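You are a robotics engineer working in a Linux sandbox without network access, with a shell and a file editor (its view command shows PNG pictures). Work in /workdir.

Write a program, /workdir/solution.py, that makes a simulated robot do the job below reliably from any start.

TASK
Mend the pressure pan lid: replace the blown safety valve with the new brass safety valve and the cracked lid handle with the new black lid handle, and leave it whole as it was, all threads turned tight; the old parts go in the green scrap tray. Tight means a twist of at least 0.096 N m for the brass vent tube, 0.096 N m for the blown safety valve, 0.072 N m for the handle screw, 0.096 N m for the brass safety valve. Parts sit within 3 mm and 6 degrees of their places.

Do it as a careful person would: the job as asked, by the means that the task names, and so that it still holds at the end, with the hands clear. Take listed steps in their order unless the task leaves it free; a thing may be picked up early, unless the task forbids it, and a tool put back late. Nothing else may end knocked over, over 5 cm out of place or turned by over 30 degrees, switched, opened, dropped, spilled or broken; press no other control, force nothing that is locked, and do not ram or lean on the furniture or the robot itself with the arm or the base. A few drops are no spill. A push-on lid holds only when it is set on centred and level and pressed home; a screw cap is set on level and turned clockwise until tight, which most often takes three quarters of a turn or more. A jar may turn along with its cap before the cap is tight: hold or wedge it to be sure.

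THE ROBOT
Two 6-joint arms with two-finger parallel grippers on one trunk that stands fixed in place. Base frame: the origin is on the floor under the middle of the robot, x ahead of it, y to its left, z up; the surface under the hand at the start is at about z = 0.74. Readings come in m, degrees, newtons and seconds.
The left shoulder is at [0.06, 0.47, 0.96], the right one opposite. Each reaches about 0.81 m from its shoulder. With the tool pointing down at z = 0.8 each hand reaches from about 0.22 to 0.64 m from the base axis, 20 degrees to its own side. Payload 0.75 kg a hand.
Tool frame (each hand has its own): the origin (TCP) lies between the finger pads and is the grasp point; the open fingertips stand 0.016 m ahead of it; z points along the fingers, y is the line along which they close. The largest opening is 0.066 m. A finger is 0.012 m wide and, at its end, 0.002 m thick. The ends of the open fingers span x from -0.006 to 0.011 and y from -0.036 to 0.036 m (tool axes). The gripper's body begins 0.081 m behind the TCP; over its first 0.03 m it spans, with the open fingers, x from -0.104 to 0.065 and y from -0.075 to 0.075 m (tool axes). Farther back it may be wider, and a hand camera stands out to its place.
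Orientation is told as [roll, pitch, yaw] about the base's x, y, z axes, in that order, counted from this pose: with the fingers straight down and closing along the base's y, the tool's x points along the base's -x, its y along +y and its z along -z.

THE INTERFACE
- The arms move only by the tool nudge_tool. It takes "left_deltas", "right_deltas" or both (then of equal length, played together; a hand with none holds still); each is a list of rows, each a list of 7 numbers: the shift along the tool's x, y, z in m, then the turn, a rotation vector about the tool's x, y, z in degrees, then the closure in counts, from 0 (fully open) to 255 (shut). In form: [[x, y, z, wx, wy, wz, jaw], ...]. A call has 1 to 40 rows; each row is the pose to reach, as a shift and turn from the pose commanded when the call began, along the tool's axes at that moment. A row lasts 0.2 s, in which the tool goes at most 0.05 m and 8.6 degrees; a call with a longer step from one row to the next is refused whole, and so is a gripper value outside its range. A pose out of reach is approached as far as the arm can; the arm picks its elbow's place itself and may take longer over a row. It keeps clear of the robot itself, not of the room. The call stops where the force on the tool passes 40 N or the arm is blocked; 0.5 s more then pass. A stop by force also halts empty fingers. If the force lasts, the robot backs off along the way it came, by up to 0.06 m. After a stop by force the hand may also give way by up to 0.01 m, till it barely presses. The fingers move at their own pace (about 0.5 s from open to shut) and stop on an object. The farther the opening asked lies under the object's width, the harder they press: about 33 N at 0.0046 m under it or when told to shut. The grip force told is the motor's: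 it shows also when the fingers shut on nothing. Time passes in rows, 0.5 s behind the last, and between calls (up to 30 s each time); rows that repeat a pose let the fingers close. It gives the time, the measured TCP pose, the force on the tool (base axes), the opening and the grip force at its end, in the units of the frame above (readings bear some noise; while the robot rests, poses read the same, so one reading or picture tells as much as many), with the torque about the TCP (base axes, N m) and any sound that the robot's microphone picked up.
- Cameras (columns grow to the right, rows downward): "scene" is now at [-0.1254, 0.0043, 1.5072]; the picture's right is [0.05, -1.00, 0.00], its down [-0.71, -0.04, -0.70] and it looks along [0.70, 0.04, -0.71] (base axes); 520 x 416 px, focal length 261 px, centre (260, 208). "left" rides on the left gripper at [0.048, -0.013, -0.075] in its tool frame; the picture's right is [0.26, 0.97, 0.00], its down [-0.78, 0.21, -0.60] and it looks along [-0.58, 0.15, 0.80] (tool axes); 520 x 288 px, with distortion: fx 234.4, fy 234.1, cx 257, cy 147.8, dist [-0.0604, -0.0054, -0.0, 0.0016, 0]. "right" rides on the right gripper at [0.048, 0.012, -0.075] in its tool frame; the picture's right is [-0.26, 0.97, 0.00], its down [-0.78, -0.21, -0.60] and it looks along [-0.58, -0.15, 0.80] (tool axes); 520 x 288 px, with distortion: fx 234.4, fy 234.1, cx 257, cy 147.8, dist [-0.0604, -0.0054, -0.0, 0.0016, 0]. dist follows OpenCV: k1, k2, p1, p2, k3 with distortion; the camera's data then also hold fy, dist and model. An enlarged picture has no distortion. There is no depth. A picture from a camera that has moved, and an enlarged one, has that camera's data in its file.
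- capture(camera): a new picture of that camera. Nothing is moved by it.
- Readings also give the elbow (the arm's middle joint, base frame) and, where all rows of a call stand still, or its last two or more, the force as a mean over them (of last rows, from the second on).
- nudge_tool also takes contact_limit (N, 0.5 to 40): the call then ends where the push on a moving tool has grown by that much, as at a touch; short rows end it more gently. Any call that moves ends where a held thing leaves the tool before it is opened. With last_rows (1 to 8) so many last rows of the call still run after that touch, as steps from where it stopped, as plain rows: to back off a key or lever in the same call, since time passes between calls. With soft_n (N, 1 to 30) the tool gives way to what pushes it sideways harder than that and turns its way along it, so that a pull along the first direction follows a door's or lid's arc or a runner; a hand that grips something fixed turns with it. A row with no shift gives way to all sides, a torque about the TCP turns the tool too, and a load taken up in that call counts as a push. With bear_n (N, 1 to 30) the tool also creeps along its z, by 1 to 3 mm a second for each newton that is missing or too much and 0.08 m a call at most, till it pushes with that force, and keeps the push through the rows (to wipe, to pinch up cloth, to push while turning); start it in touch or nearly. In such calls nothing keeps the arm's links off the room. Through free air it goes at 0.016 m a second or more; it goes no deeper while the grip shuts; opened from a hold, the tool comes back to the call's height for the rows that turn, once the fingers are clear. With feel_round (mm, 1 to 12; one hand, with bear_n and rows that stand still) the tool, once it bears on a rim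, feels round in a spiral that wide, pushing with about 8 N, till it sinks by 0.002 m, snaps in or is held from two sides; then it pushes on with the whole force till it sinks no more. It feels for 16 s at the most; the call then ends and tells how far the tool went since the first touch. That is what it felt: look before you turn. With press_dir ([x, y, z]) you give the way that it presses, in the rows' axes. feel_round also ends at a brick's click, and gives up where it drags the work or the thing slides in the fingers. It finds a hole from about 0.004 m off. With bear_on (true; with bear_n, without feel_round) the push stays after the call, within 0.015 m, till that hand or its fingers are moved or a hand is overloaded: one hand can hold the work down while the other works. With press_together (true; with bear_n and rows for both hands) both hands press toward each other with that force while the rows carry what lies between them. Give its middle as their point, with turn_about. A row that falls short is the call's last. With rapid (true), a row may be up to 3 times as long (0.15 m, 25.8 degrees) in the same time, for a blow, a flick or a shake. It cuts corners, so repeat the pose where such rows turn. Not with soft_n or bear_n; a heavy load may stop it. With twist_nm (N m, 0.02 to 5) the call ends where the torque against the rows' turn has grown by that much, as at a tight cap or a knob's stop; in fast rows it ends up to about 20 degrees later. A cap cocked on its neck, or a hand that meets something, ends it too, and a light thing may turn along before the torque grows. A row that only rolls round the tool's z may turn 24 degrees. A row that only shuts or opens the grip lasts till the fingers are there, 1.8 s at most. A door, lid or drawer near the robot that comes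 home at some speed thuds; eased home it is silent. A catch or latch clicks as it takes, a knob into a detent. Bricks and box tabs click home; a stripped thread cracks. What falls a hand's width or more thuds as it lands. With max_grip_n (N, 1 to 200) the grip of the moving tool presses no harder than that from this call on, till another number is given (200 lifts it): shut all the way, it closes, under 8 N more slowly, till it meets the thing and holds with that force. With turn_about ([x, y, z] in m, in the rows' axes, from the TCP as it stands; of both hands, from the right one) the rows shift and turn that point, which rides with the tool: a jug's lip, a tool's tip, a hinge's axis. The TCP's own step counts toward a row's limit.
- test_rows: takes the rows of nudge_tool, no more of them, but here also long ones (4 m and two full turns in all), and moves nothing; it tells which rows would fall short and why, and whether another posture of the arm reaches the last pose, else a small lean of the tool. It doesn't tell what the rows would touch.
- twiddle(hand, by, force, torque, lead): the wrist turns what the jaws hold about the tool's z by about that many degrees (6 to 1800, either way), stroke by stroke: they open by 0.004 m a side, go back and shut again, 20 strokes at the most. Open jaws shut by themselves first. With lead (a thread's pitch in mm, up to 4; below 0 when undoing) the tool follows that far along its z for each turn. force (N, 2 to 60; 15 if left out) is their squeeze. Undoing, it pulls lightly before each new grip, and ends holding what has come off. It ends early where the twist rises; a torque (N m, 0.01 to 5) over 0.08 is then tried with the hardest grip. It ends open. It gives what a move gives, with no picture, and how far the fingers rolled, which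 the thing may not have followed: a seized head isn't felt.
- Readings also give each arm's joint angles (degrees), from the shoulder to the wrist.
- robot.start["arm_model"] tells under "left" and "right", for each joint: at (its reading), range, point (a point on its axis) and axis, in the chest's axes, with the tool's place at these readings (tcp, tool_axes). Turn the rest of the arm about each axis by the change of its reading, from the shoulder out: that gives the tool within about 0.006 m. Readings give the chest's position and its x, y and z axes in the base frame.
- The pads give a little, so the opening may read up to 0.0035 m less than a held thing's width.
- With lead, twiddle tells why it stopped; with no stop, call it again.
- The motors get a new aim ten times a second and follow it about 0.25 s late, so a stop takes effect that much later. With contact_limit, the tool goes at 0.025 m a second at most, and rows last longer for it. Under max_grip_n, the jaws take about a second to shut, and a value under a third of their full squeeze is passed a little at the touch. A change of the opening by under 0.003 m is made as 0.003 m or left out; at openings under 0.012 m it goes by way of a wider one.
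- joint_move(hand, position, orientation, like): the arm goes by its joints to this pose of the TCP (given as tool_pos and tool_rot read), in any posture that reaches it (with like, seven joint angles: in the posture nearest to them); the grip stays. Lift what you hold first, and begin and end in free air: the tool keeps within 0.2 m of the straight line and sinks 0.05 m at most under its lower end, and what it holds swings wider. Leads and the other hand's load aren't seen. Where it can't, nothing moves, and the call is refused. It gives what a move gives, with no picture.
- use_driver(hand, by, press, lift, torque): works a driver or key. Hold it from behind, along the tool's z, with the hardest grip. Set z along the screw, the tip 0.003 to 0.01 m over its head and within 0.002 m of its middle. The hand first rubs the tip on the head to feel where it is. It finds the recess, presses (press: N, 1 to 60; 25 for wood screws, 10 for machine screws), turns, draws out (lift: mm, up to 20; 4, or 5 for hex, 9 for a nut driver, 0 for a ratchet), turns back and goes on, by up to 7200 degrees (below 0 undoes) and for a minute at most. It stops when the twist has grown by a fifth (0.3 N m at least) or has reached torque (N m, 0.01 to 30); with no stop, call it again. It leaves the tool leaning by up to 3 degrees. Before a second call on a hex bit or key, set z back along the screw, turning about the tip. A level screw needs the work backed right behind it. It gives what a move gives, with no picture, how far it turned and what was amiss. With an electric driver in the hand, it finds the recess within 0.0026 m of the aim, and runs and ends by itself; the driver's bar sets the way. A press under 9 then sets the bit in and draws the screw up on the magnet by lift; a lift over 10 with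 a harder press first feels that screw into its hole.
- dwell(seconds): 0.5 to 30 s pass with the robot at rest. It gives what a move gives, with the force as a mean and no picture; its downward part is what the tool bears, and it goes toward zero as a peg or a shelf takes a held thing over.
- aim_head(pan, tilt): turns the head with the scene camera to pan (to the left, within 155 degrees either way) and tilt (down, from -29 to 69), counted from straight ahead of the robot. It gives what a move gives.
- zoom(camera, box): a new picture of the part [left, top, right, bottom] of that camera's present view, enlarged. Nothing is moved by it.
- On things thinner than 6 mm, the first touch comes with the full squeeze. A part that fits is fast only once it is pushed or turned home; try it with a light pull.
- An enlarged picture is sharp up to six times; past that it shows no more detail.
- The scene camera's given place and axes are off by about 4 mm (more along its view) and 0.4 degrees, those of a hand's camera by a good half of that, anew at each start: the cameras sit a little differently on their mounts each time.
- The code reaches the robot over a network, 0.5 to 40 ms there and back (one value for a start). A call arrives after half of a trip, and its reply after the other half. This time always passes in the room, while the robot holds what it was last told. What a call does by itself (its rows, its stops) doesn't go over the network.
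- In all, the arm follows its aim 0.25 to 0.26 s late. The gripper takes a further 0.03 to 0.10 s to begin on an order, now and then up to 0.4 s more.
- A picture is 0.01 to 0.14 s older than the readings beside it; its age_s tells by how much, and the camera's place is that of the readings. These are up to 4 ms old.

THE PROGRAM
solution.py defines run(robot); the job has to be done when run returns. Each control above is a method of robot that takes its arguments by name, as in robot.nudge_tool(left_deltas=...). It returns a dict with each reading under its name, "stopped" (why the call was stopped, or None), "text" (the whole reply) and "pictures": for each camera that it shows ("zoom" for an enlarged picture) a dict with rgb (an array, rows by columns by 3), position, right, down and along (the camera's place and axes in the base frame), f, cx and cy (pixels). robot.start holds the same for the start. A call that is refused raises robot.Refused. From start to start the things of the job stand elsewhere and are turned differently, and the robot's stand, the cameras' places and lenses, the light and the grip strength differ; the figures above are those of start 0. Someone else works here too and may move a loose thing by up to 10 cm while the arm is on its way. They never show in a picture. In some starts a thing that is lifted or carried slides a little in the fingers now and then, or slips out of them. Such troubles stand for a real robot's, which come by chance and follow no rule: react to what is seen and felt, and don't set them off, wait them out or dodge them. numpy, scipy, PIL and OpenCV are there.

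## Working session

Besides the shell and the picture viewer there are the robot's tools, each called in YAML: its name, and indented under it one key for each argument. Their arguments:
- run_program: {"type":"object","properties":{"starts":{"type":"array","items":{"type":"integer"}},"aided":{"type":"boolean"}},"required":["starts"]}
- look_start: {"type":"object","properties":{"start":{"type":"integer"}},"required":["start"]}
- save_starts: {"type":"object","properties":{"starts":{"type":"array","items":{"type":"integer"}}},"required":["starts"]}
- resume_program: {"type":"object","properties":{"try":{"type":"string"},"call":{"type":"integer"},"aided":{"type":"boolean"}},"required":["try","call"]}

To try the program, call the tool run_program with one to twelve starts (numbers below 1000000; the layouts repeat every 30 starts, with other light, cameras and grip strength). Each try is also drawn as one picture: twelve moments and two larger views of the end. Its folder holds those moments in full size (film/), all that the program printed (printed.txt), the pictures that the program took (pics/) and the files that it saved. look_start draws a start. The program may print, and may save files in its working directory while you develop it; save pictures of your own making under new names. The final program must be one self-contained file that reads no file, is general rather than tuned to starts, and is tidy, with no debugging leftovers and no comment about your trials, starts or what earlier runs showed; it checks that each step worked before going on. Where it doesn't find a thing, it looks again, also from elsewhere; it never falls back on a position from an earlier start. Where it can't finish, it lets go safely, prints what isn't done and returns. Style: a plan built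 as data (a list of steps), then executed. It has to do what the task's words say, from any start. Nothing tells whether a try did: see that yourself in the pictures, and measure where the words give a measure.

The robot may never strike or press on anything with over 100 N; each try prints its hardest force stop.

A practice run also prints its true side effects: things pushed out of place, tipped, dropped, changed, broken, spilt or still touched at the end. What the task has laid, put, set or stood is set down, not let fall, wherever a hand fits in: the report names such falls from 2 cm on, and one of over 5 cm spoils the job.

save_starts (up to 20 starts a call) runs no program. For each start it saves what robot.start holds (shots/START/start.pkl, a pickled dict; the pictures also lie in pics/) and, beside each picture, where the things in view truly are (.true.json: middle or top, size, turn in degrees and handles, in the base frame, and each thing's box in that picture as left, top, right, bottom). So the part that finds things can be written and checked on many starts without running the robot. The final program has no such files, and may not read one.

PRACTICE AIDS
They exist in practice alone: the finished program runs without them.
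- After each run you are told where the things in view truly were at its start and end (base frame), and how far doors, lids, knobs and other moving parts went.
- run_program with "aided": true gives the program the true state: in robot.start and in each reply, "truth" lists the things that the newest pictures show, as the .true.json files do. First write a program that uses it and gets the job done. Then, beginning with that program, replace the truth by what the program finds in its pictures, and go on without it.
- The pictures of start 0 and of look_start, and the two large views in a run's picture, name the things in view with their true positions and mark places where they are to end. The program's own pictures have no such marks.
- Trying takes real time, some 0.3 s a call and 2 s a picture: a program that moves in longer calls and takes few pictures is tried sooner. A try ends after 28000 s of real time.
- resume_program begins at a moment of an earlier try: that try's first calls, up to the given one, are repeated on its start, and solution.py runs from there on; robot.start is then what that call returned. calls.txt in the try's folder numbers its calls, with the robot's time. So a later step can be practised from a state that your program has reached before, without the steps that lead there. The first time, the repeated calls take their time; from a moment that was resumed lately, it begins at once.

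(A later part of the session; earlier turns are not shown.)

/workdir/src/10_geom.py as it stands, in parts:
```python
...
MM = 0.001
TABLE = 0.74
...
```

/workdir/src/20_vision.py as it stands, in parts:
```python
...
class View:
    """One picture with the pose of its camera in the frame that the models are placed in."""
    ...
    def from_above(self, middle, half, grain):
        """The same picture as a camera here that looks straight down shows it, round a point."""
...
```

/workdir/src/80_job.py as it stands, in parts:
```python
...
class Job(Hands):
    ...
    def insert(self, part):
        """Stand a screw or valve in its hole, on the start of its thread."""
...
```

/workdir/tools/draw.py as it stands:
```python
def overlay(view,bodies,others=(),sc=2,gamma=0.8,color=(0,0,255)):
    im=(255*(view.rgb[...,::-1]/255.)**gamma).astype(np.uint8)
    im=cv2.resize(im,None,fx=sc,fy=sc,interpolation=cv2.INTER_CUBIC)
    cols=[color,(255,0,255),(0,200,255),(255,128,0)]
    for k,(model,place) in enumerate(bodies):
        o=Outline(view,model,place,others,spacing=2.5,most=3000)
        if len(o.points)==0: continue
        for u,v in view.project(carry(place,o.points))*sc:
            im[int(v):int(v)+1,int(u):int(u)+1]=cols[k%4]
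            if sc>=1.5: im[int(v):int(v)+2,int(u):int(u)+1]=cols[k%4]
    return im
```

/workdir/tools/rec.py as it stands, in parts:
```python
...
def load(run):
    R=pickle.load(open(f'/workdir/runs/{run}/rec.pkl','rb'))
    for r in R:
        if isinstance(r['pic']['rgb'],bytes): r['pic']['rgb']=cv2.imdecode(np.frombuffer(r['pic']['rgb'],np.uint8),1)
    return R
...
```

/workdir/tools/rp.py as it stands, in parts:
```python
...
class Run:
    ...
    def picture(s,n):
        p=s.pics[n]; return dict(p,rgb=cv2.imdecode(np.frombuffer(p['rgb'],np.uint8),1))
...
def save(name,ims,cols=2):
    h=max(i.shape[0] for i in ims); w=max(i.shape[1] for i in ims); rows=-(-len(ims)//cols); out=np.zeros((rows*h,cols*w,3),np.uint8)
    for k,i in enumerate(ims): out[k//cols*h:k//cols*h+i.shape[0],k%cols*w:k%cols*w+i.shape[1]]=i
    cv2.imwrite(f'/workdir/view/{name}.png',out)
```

```bash
cd /workdir && cat exp/dev.py exp/truth.py exp/opt.py tools/rp.py tools/lg.sh tools/layouts.py; cat /tmp/t4.py
```

```text
# ======== dev only
import pickle,time as _time,traceback,base64,builtins
np.set_printoptions(precision=1,suppress=True,linewidth=200)
CALLS=[]; PICS={}; LOOKS=[]; STATES={}; TRUTH={}; BASE=[0]; JOB=[None]; T0=_time.time(); LOG=open('log.txt','w')
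def N(): return BASE[0]+len(CALLS)
def P(*a): builtins.print('#%d'%N(),*a,file=LOG); LOG.flush()
def print(*a): builtins.print(*a); P('>>>',*a)
def tw(a,b,about=(0,0,0)): return twist_of(inv(a)@b,np.array(about,float))*[1e3,1e3,1e3,1,1,1]
def note(truth):
    for t in truth or []:
        if 'centre' in t and not(t['name']=='pressure pan lid' and t['centre'][2]>0.84):
            TRUTH.setdefault(t['name'],{})
    for name in {t['name'] for t in truth or [] if 'centre' in t}:
        TRUTH[name]=(N(),[t for t in truth if t['name']==name and 'centre' in t])
TRUE_NAME={'lid':'pressure pan lid','repair tray':'repair tray','scrap tray':'green scrap tray','cracked handle':'cracked lid handle','guard':'steel hand guard','inner screw':'handle screw','outer screw':'handle screw','blown valve':'blown safety valve','new valve':'brass safety valve','new handle':'black lid handle','screwdriver':'cross screwdriver'}
def true_of(thing):
    n,ts=TRUTH.get(TRUE_NAME[thing.name]) or (0,[])
    if not ts or N()-n>4: return ''
    pts=carry(thing.place,np.vstack([p.points for p in thing.kind.model])); mid=(pts.min(0)+pts.max(0))/2
    t=min(ts,key=lambda t:np.linalg.norm(np.array(t['centre'])-mid))
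    return 'TRUE %s y%d t%d'%(' '.join('%d'%round(x*1e3) for x in t['centre']),t['yaw'],t['tilt'])
_call=Link.call
def _spy(s,control,**k):
    try: r=_call(s,control,**k)
    except s.robot.Refused as e: P('REFUSED',control,e); raise
    CALLS.append(dict(control=control,args=k,reply={a:v for a,v in r.items() if a not in('pictures','text')}))
    note(r.get('truth'))
    if r.get('stopped'): P('STOPPED',r['stopped'])
    extra=[l for l in r.get('text','').split('\n') if any(w in l for w in('sound','heard','microph'))]
    if extra: P('SOUND',extra)
    for c,p in r.get('pictures',{}).items():
        if control in('capture','zoom'):
            p['id']=N(); PICS[N()]=dict(p,rgb=cv2.imencode('.jpg',np.asarray(p['rgb']),[cv2.IMWRITE_JPEG_QUALITY,96,cv2.IMWRITE_JPEG_SAMPLING_FACTOR,cv2.IMWRITE_JPEG_SAMPLING_FACTOR_444])[1].tobytes(),cam=k['camera'])
    return r
Link.call=_spy
_vi=View.__init__
def _v(s,picture,camera=None): _vi(s,picture,camera); s.id=picture.get('id')
View.__init__=_v
def ref(x): return None if x is None else getattr(x,'side',None) or x.name
ARMF=('offsets','doubt','learnt_at','mount','jaw','aim','touching','calibrated')
def state(job):
    return pickle.dumps(dict(call=N(),now={k:v for k,v in job.link.now.items() if k not in('pictures','text','truth','arm_model')},
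        arms=[{n:getattr(a,n) for n in ARMF} for a in job.arms],
        things={n:{k:(ref(v) if k in('holder','viewer') else v) for k,v in t.__dict__.items() if k not in('kind','post')} for n,t in job.things.items()},
        job={k:v for k,v in job.__dict__.items() if isinstance(v,(np.ndarray,float,int,str,tuple)) and k not in('arms','bases')}))
def restore(job,blob,now=False):
    S=pickle.loads(blob); by=lambda n: None if n is None else job.things.get(n) or getattr(job,n)
    if now: job.link.now=S['now']
    for a,d in zip(job.arms,S['arms']): a.__dict__.update(d); a.read()
    for n,d in S['things'].items(): job.things[n].__dict__.update({k:(by(v) if k in('holder','viewer') else v) for k,v in d.items()})
    job.__dict__.update(S['job']); return S
def begin_of(robot):
    st={k:v for k,v in robot.start.items() if k not in('pictures','text')}
    st['pictures']={c:dict(p,rgb=np.zeros_like(np.asarray(p['rgb']))[...,:1].astype(bool).astype(np.uint8)) for c,p in robot.start['pictures'].items()}
    for p in st['pictures'].values(): p['shape']=p.pop('rgb').shape[:2]
    return st
def with_pictures(st):
    return dict(st,pictures={c:dict(p,rgb=np.zeros((*p['shape'],3),np.uint8)) for c,p in st['pictures'].items()})
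BEGIN={}
def dump():
    pickle.dump(dict(calls=CALLS,base=BASE[0],looks=LOOKS,states=STATES,begin=BEGIN),open('calls.pkl','wb')); pickle.dump(PICS,open('pics.pkl','wb'))
LAST=[None]
_fa=find_any
def find_any(*a):
    out=_fa(*a); LAST[0]=(out[0].score,out[0].count,out[1]); return out
_sight=Bench.sight
def _s(s,arm,views,base,point,without=None):
    LOOKS.append(dict(n=N(),f='sight',state=state(s),arm=arm.side,views=[(v.id,v.camera) for v in views],thing=base.name,point=point,without=ref(without)))
    old=inv(arm.place)@base.place; about=carry(inv(base.place),point); t=_time.time()
    ok=_sight(s,arm,views,base,point,without); LOOKS[-1].update(after=state(s),score=LAST[0][0])
    P('  sight',arm.side[0],base.name,'%.2f n%d w%d'%LAST[0],tw(old,inv(arm.place)@base.place,about),'offs',arm.offsets,'at %d %d y%.1f'%(*(base.place[:2,3]*1e3).round(),yaw_of(base.place)),true_of(base),'%.1fs'%(_time.time()-t)); return ok
Bench.sight=_s
_refit=Bench.refit
def _r(s,arm,views,thing,slacks):
    LOOKS.append(dict(n=N(),f='refit',state=state(s),arm=arm.side,views=[(v.id,v.camera) for v in views],thing=thing.name,slacks=slacks))
    old=thing.place; ok=_refit(s,arm,views,thing,slacks); LOOKS[-1].update(after=state(s),score=LAST[0][0])
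    fr=arm.place if thing.holder is arm else thing.holder.place if thing.holder else np.eye(4)
    P('  refit',arm.side[0],thing.name,'%.2f n%d w%d'%LAST[0],'moved',twist_of(inv(fr)@thing.place@inv(old)@fr,carry(inv(fr)@old,thing.kind.focus))*[1e3,1e3,1e3,1,1,1],'on',ref(thing.holder),thing.seat[:3,3]*1e3,'y%d t%d'%(yaw_of(thing.seat),angle_between(thing.place[:3,2],UP)),true_of(thing)); return ok
Bench.refit=_r
def logged(cls,name,fmt):
    f=getattr(cls,name)
    def g(s,*a,**k):
        n=N(); out=f(s,*a,**k); P(*fmt(s,out,N()-n,*a,**k)); return out
    setattr(cls,name,g)
logged(Arm,'settle',lambda s,o,n,goal,point=TIP,**k:('    settle',n,s.miss(goal,point)*[1e3,1e3,1e3,1,1,1]))
logged(Arm,'line_up',lambda s,o,n,goal,point=TIP,**k:('    line_up',n,s.miss(goal,point)*[1e3,1e3,1e3,1,1,1]))
logged(Arm,'plumb',lambda s,o,n,level,point=TIP:('    plumb off %.1f'%((s.height(point)-level)*1e3),'F',s.force))
logged(Arm,'sink',lambda s,o,n,level,point=TIP,**k:('    sink',n,'left %.1f'%(o*1e3),'xyz',carry(s.place,point)*1e3,'F',s.force))
logged(Arm,'grip',lambda s,o,n,opening:('    grip',s.side[0],opening,'%.1f'%(o*1e3),s.link.now[s.side+'_grip_force']))
logged(Arm,'bear',lambda s,o,n,newtons=0:('    bear',newtons,'xyz',carry(s.place,TIP)*1e3,'F',s.force))
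logged(Arm,'roll',lambda s,o,n,degrees,pace=23.5,**k:('    roll %.1f'%degrees,k,'q %.1f'%s.joints[5],'T %.3f'%s.torque,'op %.1f'%(s.opening*1e3)))
logged(Arm,'strokes',lambda s,o,n,starts,end:('    strokes',len(starts),'%.0f'%starts[0],end,'xyz',carry(s.place,TIP)*1e3,'F',s.force,'op %.1f T %.2f'%(s.opening*1e3,s.torque),'real',round(_time.time()-T0)))
logged(Arm,'calibrate',lambda s,o,n:('calibrated',s.side,s.mount[:3,3]*1e3))
logged(Bench,'travel',lambda s,o,n,arm,goal,opening=None:('   travel',arm.side[0],n,'to',carry(goal,TIP)*1e3,'miss',arm.miss(goal,TIP)*[1e3,1e3,1e3,1,1,1]))
logged(Job,'wrench',lambda s,o,n,part,sign,**k:('  wrench',o[0],'along %.1f'%o[1],'wound %d'%part.wound))
logged(Job,'lid_follows',lambda s,o,n,*a:('  follows',o,[round(x,2) for x in FITS[-2:]]))
logged(Job,'engage',lambda s,o,n,part,sign:('  engage',n,'rise %.1f wound %d'%(part.rise*1e3,part.wound),'tip',carry(inv(s.lid.place)@s.left.place,TIP)*1e3-part.seat[:3,3]*[1e3,1e3,0]))
FITS=[]; _fit=fit
def fit(*a,**k):
    o=_fit(*a,**k); FITS.append(o.score); return o
def lean(T): return round(angle_between(T[:3,2],-UP))
_seize=Hands.seize
def _sz(s,arm,thing,c):
    T=thing.place@c.grip.tool; P(' TAKE',arm.side,thing.name,'cost %.1f'%c.cost,'lean',lean(T),'open',round(c.opening*1e3),'tip',carry(c.grip.tool,TIP)*1e3,'q',arm.posture(T).round()); _seize(s,arm,thing,c)
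Hands.seize=_sz
_put=Hands.put
def _pt(s,arm,thing,spot,c):
    T=spot.place(c.seat)@inv(thing.seat); P(' PUT',arm.side,thing.name,ref(spot.holder),c.seat[:3,3]*1e3,round(yaw_of(c.seat)),'cost %.1f'%c.cost,'lean',lean(T),'open',round(c.opening*1e3),'q',arm.posture(T).round()); _put(s,arm,thing,spot,c)
Hands.put=_pt
class Halt(Exception): pass
STOP_AT=[None]; MAX_SETBACKS=[99]; DEADLINE=[1e9]
def traced(i,step):
    def skill(job,*a):
        if i==STOP_AT[0] or _time.time()-T0>DEADLINE[0]: raise Halt()
        STATES.setdefault(i,state(job)); P('STEP',i,step.text,'t',job.link.now['t'],'real',round(_time.time()-T0))
        try: step.skill(job,*a)
        except Trouble:
            STATES['t%d'%N()]=state(job); MAX_SETBACKS[0]-=1; dump()
            if MAX_SETBACKS[0]<0: P(traceback.format_exc(limit=-3)); raise Halt()
            raise
    return step._replace(skill=skill)
SAVED=None; FIRST=[0]
def run(robot):
    if SAVED: 
        robot.start.update({k:v for k,v in with_pictures(SAVED['begin']).items() if k in('arm_model','chest position','chest axes','pictures')})
    BEGIN.update(SAVED['begin'] if SAVED else begin_of(robot)); note(robot.start.get('truth'))
    job=JOB[0]=Job(robot)
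    if SAVED: BASE[0]=restore(job,SAVED['state'])['call']
    try:
        extra(job)
        left=execute(job,[traced(i,s) for i,s in enumerate(PLAN)][FIRST[0]:])
        for arm in job.arms: job.park(arm)
        print('left:',[s.text for s in left][:1],'real',round(_time.time()-T0))
    except Halt: print('halted; real',round(_time.time()-T0))
    except Exception: print(traceback.format_exc(limit=-3))
    finally: STATES['end']=state(job); dump()
def extra(job): pass

def _true(name): return TRUTH[name][1][0]
def _scene(job):
    for a in job.arms: job.park(a)
    if not hasattr(job,'wide'):
        job.link.call('aim_head',pan=10,tilt=52); job.wide=View(job.link.picture('scene'))
def locate(s,b):
    _scene(s); s.wide=View(s.link.picture('scene'))
    if b is s.lid:
        w=_true('small whistle weight'); l=[t for t in TRUTH['pressure pan lid'][1] if t['centre'][2]<0.84][0]; b.seat=flat(*w['centre'][:2],TABLE,l['yaw'])
    elif b is s.tray: t=_true('repair tray'); b.seat=flat(*t['centre'][:2],TABLE,wrap(t['yaw']+90,180))
    else: t=_true('green scrap tray'); b.seat=flat(*t['centre'][:2],TABLE,wrap(t['yaw']+90,180))
    s.link.enlarged('scene',s.wide,carry(b.seat,(0.06*(b is s.lid),0,0.02)),0.36); P('located',b.name,b.seat[:3,3],yaw_of(b.seat))
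    b.seat=shift(0.004,-0.003)@b.seat@spin(1); b.lost=False; b.viewer=None
def map_table(s):
    x=s.tray.place[0,3]; s.edges=np.array([[-1,0,x-0.215],[0,1,-s.tray.place[1,3]-0.22],[1,0,-x-0.2]])
    for p in product((0.33,0.56),(0.18,0.38,0.58)): s.link.enlarged('scene',s.wide,np.r_[p,TABLE],0.26)
def search(s,t):
    name=TRUE_NAME[t.name]
    if N()-TRUTH[name][0]>3: _scene(s); s.link.picture('scene')
    others=[o.focus for o in s.known(t) if TRUE_NAME[o.name]==name]
    v=max(TRUTH[name][1],key=lambda v:min([np.linalg.norm(v['centre']-o) for o in others]+[1])); P('search',t.name,v)
    c=np.array(v['centre']); arm=min(s.arms,key=lambda a:a.distance(c)-0.1*(a is s.left))
    for side in (0,70):
        s.travel(arm,s.vantage(arm,c,0.075,side),0.06); V=arm.views(c,0.2,0.1,0.05); LOOKS.append(dict(n=N(),f='search',state=state(s),arm=arm.side,views=[(x.id,x.camera) for x in V],thing=t.name,true=v))
    pts=np.vstack([p.points for p in t.kind.model]); mid=(pts.min(0)+pts.max(0))/2
    tilts=[turn((0,0,v['yaw']+a))@turn((0,v['tilt'],0))@turn((0,0,b)) for a in (range(0,360,15) if v['tilt']>10 else [0]) for b in ((0,30) if t.kind is VALVES else (0,90,180,270) if not t.kind.thread else (0,))]
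    trials=[pose(c-R@mid,R) for R in tilts]; o=s.hiders(arm,c,t)
    fits=[fit(V[1:],t.kind.model,p,doubts((0.008,0.008,0.008),8),mid,o,1.5*MM) for _,p in seek(V[2 if t.kind.thread else 0],t.kind.model,trials,0.018,mid,o,0.6*MM,keep=6)]
    f=max(fits,key=lambda f:f.score); P('found',[round(f.score,2) for f in fits],carry(f.place,mid)*1e3,angle_between(f.place[:3,2],UP))
    t.put(None,f.place); t.lost=False; t.viewer=arm; t.seen=True
Job.locate=locate; Job.map_table=map_table; Job.search=search
STOP_AT[0]=None; MAX_SETBACKS[0]=3; DEADLINE[0]=4000
def extra(job):
    v=job.things['blown valve']; v.wound=v.full
"""Offline replay. from rp import *; R=Run('024_start5'); R.show(n)"""
import glob,sys,pickle,time,os
os.makedirs('/tmp/rp',exist_ok=True); _cwd=os.getcwd(); os.chdir('/tmp/rp')
for f in sorted(glob.glob('/workdir/src/*.py'))+['/workdir/exp/dev.py','/workdir/tools/draw.py']: exec(compile(open(f).read(),f,'exec'))
os.chdir(_cwd)
print=builtins.print
QUIET=[False]
def P(*a):
    if not QUIET[0]: builtins.print(*a)
class FakeRobot:
    class Refused(Exception): pass
    def __init__(s,start): s.start=start
class Run:
    def __init__(s,name):
        s.D=pickle.load(open(f'/workdir/runs/{name}/calls.pkl','rb')); s.pics=pickle.load(open(f'/workdir/runs/{name}/pics.pkl','rb'))
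        s.job=Job(FakeRobot(with_pictures(s.D['begin']))); s.looks=s.D['looks']
    def call(s,n): return s.D['calls'][n-1-s.D['base']]
    def picture(s,n):
        p=s.pics[n]; return dict(p,rgb=cv2.imdecode(np.frombuffer(p['rgb'],np.uint8),1))
    def look(s,n,f=None,k=0): return [l for l in s.looks if l['n']==n and f in(None,l['f'])][k]
    def at(s,l,after=False):
        restore(s.job,l['after' if after and 'after' in l else 'state'],True); arm=getattr(s.job,l['arm'])
        return arm,[View(s.picture(i),arm.place@arm.mount) for i,_ in l['views']]
    def drawn(s,n,sc=1.5,raw=False,which=None):
        l=[l for l in s.looks if l['n']==n][-1]; arm,views=s.at(l,True); out=[]
        for v in (views if which is None else [views[which]]):
            bodies=[(t.kind.model,t.place) for t in s.job.known()]
            out.append(cv2.resize(v.rgb[...,::-1],None,fx=sc,fy=sc,interpolation=cv2.INTER_CUBIC) if raw else overlay(v,bodies+[(fingers(arm.opening),arm.place)],[arm.in_view()],sc))
        return out
def save(name,ims,cols=2):
    h=max(i.shape[0] for i in ims); w=max(i.shape[1] for i in ims); rows=-(-len(ims)//cols); out=np.zeros((rows*h,cols*w,3),np.uint8)
    for k,i in enumerate(ims): out[k//cols*h:k//cols*h+i.shape[0],k%cols*w:k%cols*w+i.shape[1]]=i
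    cv2.imwrite(f'/workdir/view/{name}.png',out)
#!/bin/bash
# lg.sh run from to [grep -v pattern]
awk -v a=$2 -v b=$3 '{n=substr($1,2)+0; if(n>=a && n<=b && substr($1,1,1)=="#") print}' runs/$1/log.txt | grep -Ev "${4:-^\$}" | sed -E 's/offs \[[^]]*\] //; s/ +/ /g; s/\[ /[/g; s/ \]/]/g; s/ [0-9.]+s$//' | cut -c1-170
import json,glob
def layout(n):
    n%=30; T={}
    for f in glob.glob(f'/workdir/shots/{n}/pics/*.true.json'):
        for t in json.load(open(f))['things']: T[t['name']]=t
    for f in glob.glob(f'/workdir/runs/004_start{n}/printed.txt'):
        for line in open(f):
            if line.startswith("[{'name': 'brass"): T['brass safety valve']=eval(line)[0]
    h=T['black lid handle']; yaw=wrap(h['yaw'],180)
    R=flat(*h['centre'][:2],0.744,yaw)@shift(0,-0.065,0)
    w=T['small whistle weight']; l=T['pressure pan lid']; s=T['green scrap tray']
    return dict(tray=R,lid=flat(*w['centre'][:2],0.74,l['yaw']),scrap=flat(*s['centre'][:2],0.744,wrap(s['yaw']+90,180)),valve=T.get('brass safety valve'),T=T)
import sys; sys.path.insert(0,'/workdir/tools')
from rp import *
exec(open('/workdir/tools/layouts.py').read())
J=Run('024_start0').job
def wides():
    for r in ('023_start9','024_start0','024_start1','024_start2','024_start5','024_start7','024_start11'):
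        R=Run(r); ids=[n for n,p in R.pics.items() if p['cam']=='scene']; yield int(r.split('start')[1]),View(R.picture(ids[1]))
    for n in range(20): yield n,View(pickle.load(open(f'/workdir/shots/{n}/start.pkl','rb'))['pictures']['scene'])
J=Job(FakeRobot(with_pictures(Run('024_start0').D['begin'])))
for b in J.bases: b.seat=np.eye(4)
def guesses(wide,base):
    model=J.whole(base)[1]; about=np.array([0,0,0.02])
    top=wide.from_above(np.array([0.48,0.12,TABLE+0.02]),0.75,3*MM); found=[]
    for y in (-0.22,0.12,0.46):
        trials=[flat(0.48,y,TABLE,yaw) for yaw in range(0,180 if base is J.scrap else 360,5)]
        found+=seek(top,model,trials,0.2,about,grain=6*MM,keep=2,level=True)
    return sorted(found,key=lambda f:-f[0])
part=int(sys.argv[1])
for k,(n,w) in enumerate(wides()):
    if k%2!=part: continue
    L=layout(n); out=[]; t=time.time()
    for b,key in zip(J.bases,('lid','tray','scrap')):
        g=guesses(w,b); ok=lambda p: np.linalg.norm((p-L[key])[:2,3])<0.03 and abs(wrap(yaw_of(p)-yaw_of(L[key]),180 if key=='scrap' else 360))<8
        rank=[ok(p) for _,p in g]; 
        out.append('%s %s %.2f/%.2f %s %4.0f'%(key,rank.index(True) if True in rank else 'X',g[0][0],max([s for s,p in g if not ok(p)]+[0]),((g[0][1]-L[key])[:2,3]*1e3).round(),wrap(yaw_of(g[0][1])-yaw_of(L[key]))))
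    print(k,n,' | '.join(out),'%.1fs'%(time.time()-t))
```

```bash
cd /workdir && cat > /tmp/t5.py <<'E'
import sys; sys.path.insert(0,'/workdir/tools')
from rp import *
def wides():
    for r in ('023_start9','024_start0','024_start1','024_start2','024_start5','024_start7','024_start11'):
        R=Run(r); ids=[n for n,p in R.pics.items() if p['cam']=='scene']; yield int(r.split('start')[1]),View(R.picture(ids[1]))
    for n in (3,8,13,16,18): yield n,View(pickle.load(open(f'/workdir/shots/{n}/start.pkl','rb'))['pictures']['scene'])
ims=[]
for n,w in wides():
    top=w.from_above(np.array([0.55,0.12,TABLE]),0.8,4*MM); im=top.rgb[50:350,:,::-1].copy(); cv2.putText(im,str(n),(5,20),0,0.7,(0,0,255),2); ims.append(im)
save('tops',ims,3)
E
python3 /tmp/t5.py; (timeout 550 python3 tools/mock.py 0 5 2>&1 | tail -20)
```

```text
0 drag [-50.  30.] -8   inners 0/0  outers 0/7  guardg 0/1  crackedh 1/5  blownv 4/38  newv 0/0  newh 1/1  guardg 0/0  outers 1/0  inners 1/0 sim 1188 cpu 21
5 drag [0. 0.] 0   inners 0/0  outers 0/7  guardg 0/0  crackedh 1/18  blownv 0/1  blownv 0/0  newv 0/8  newh 1/1  guardg 0/0  outers 1/0  inners 1/0 sim 1188 cpu 26
```

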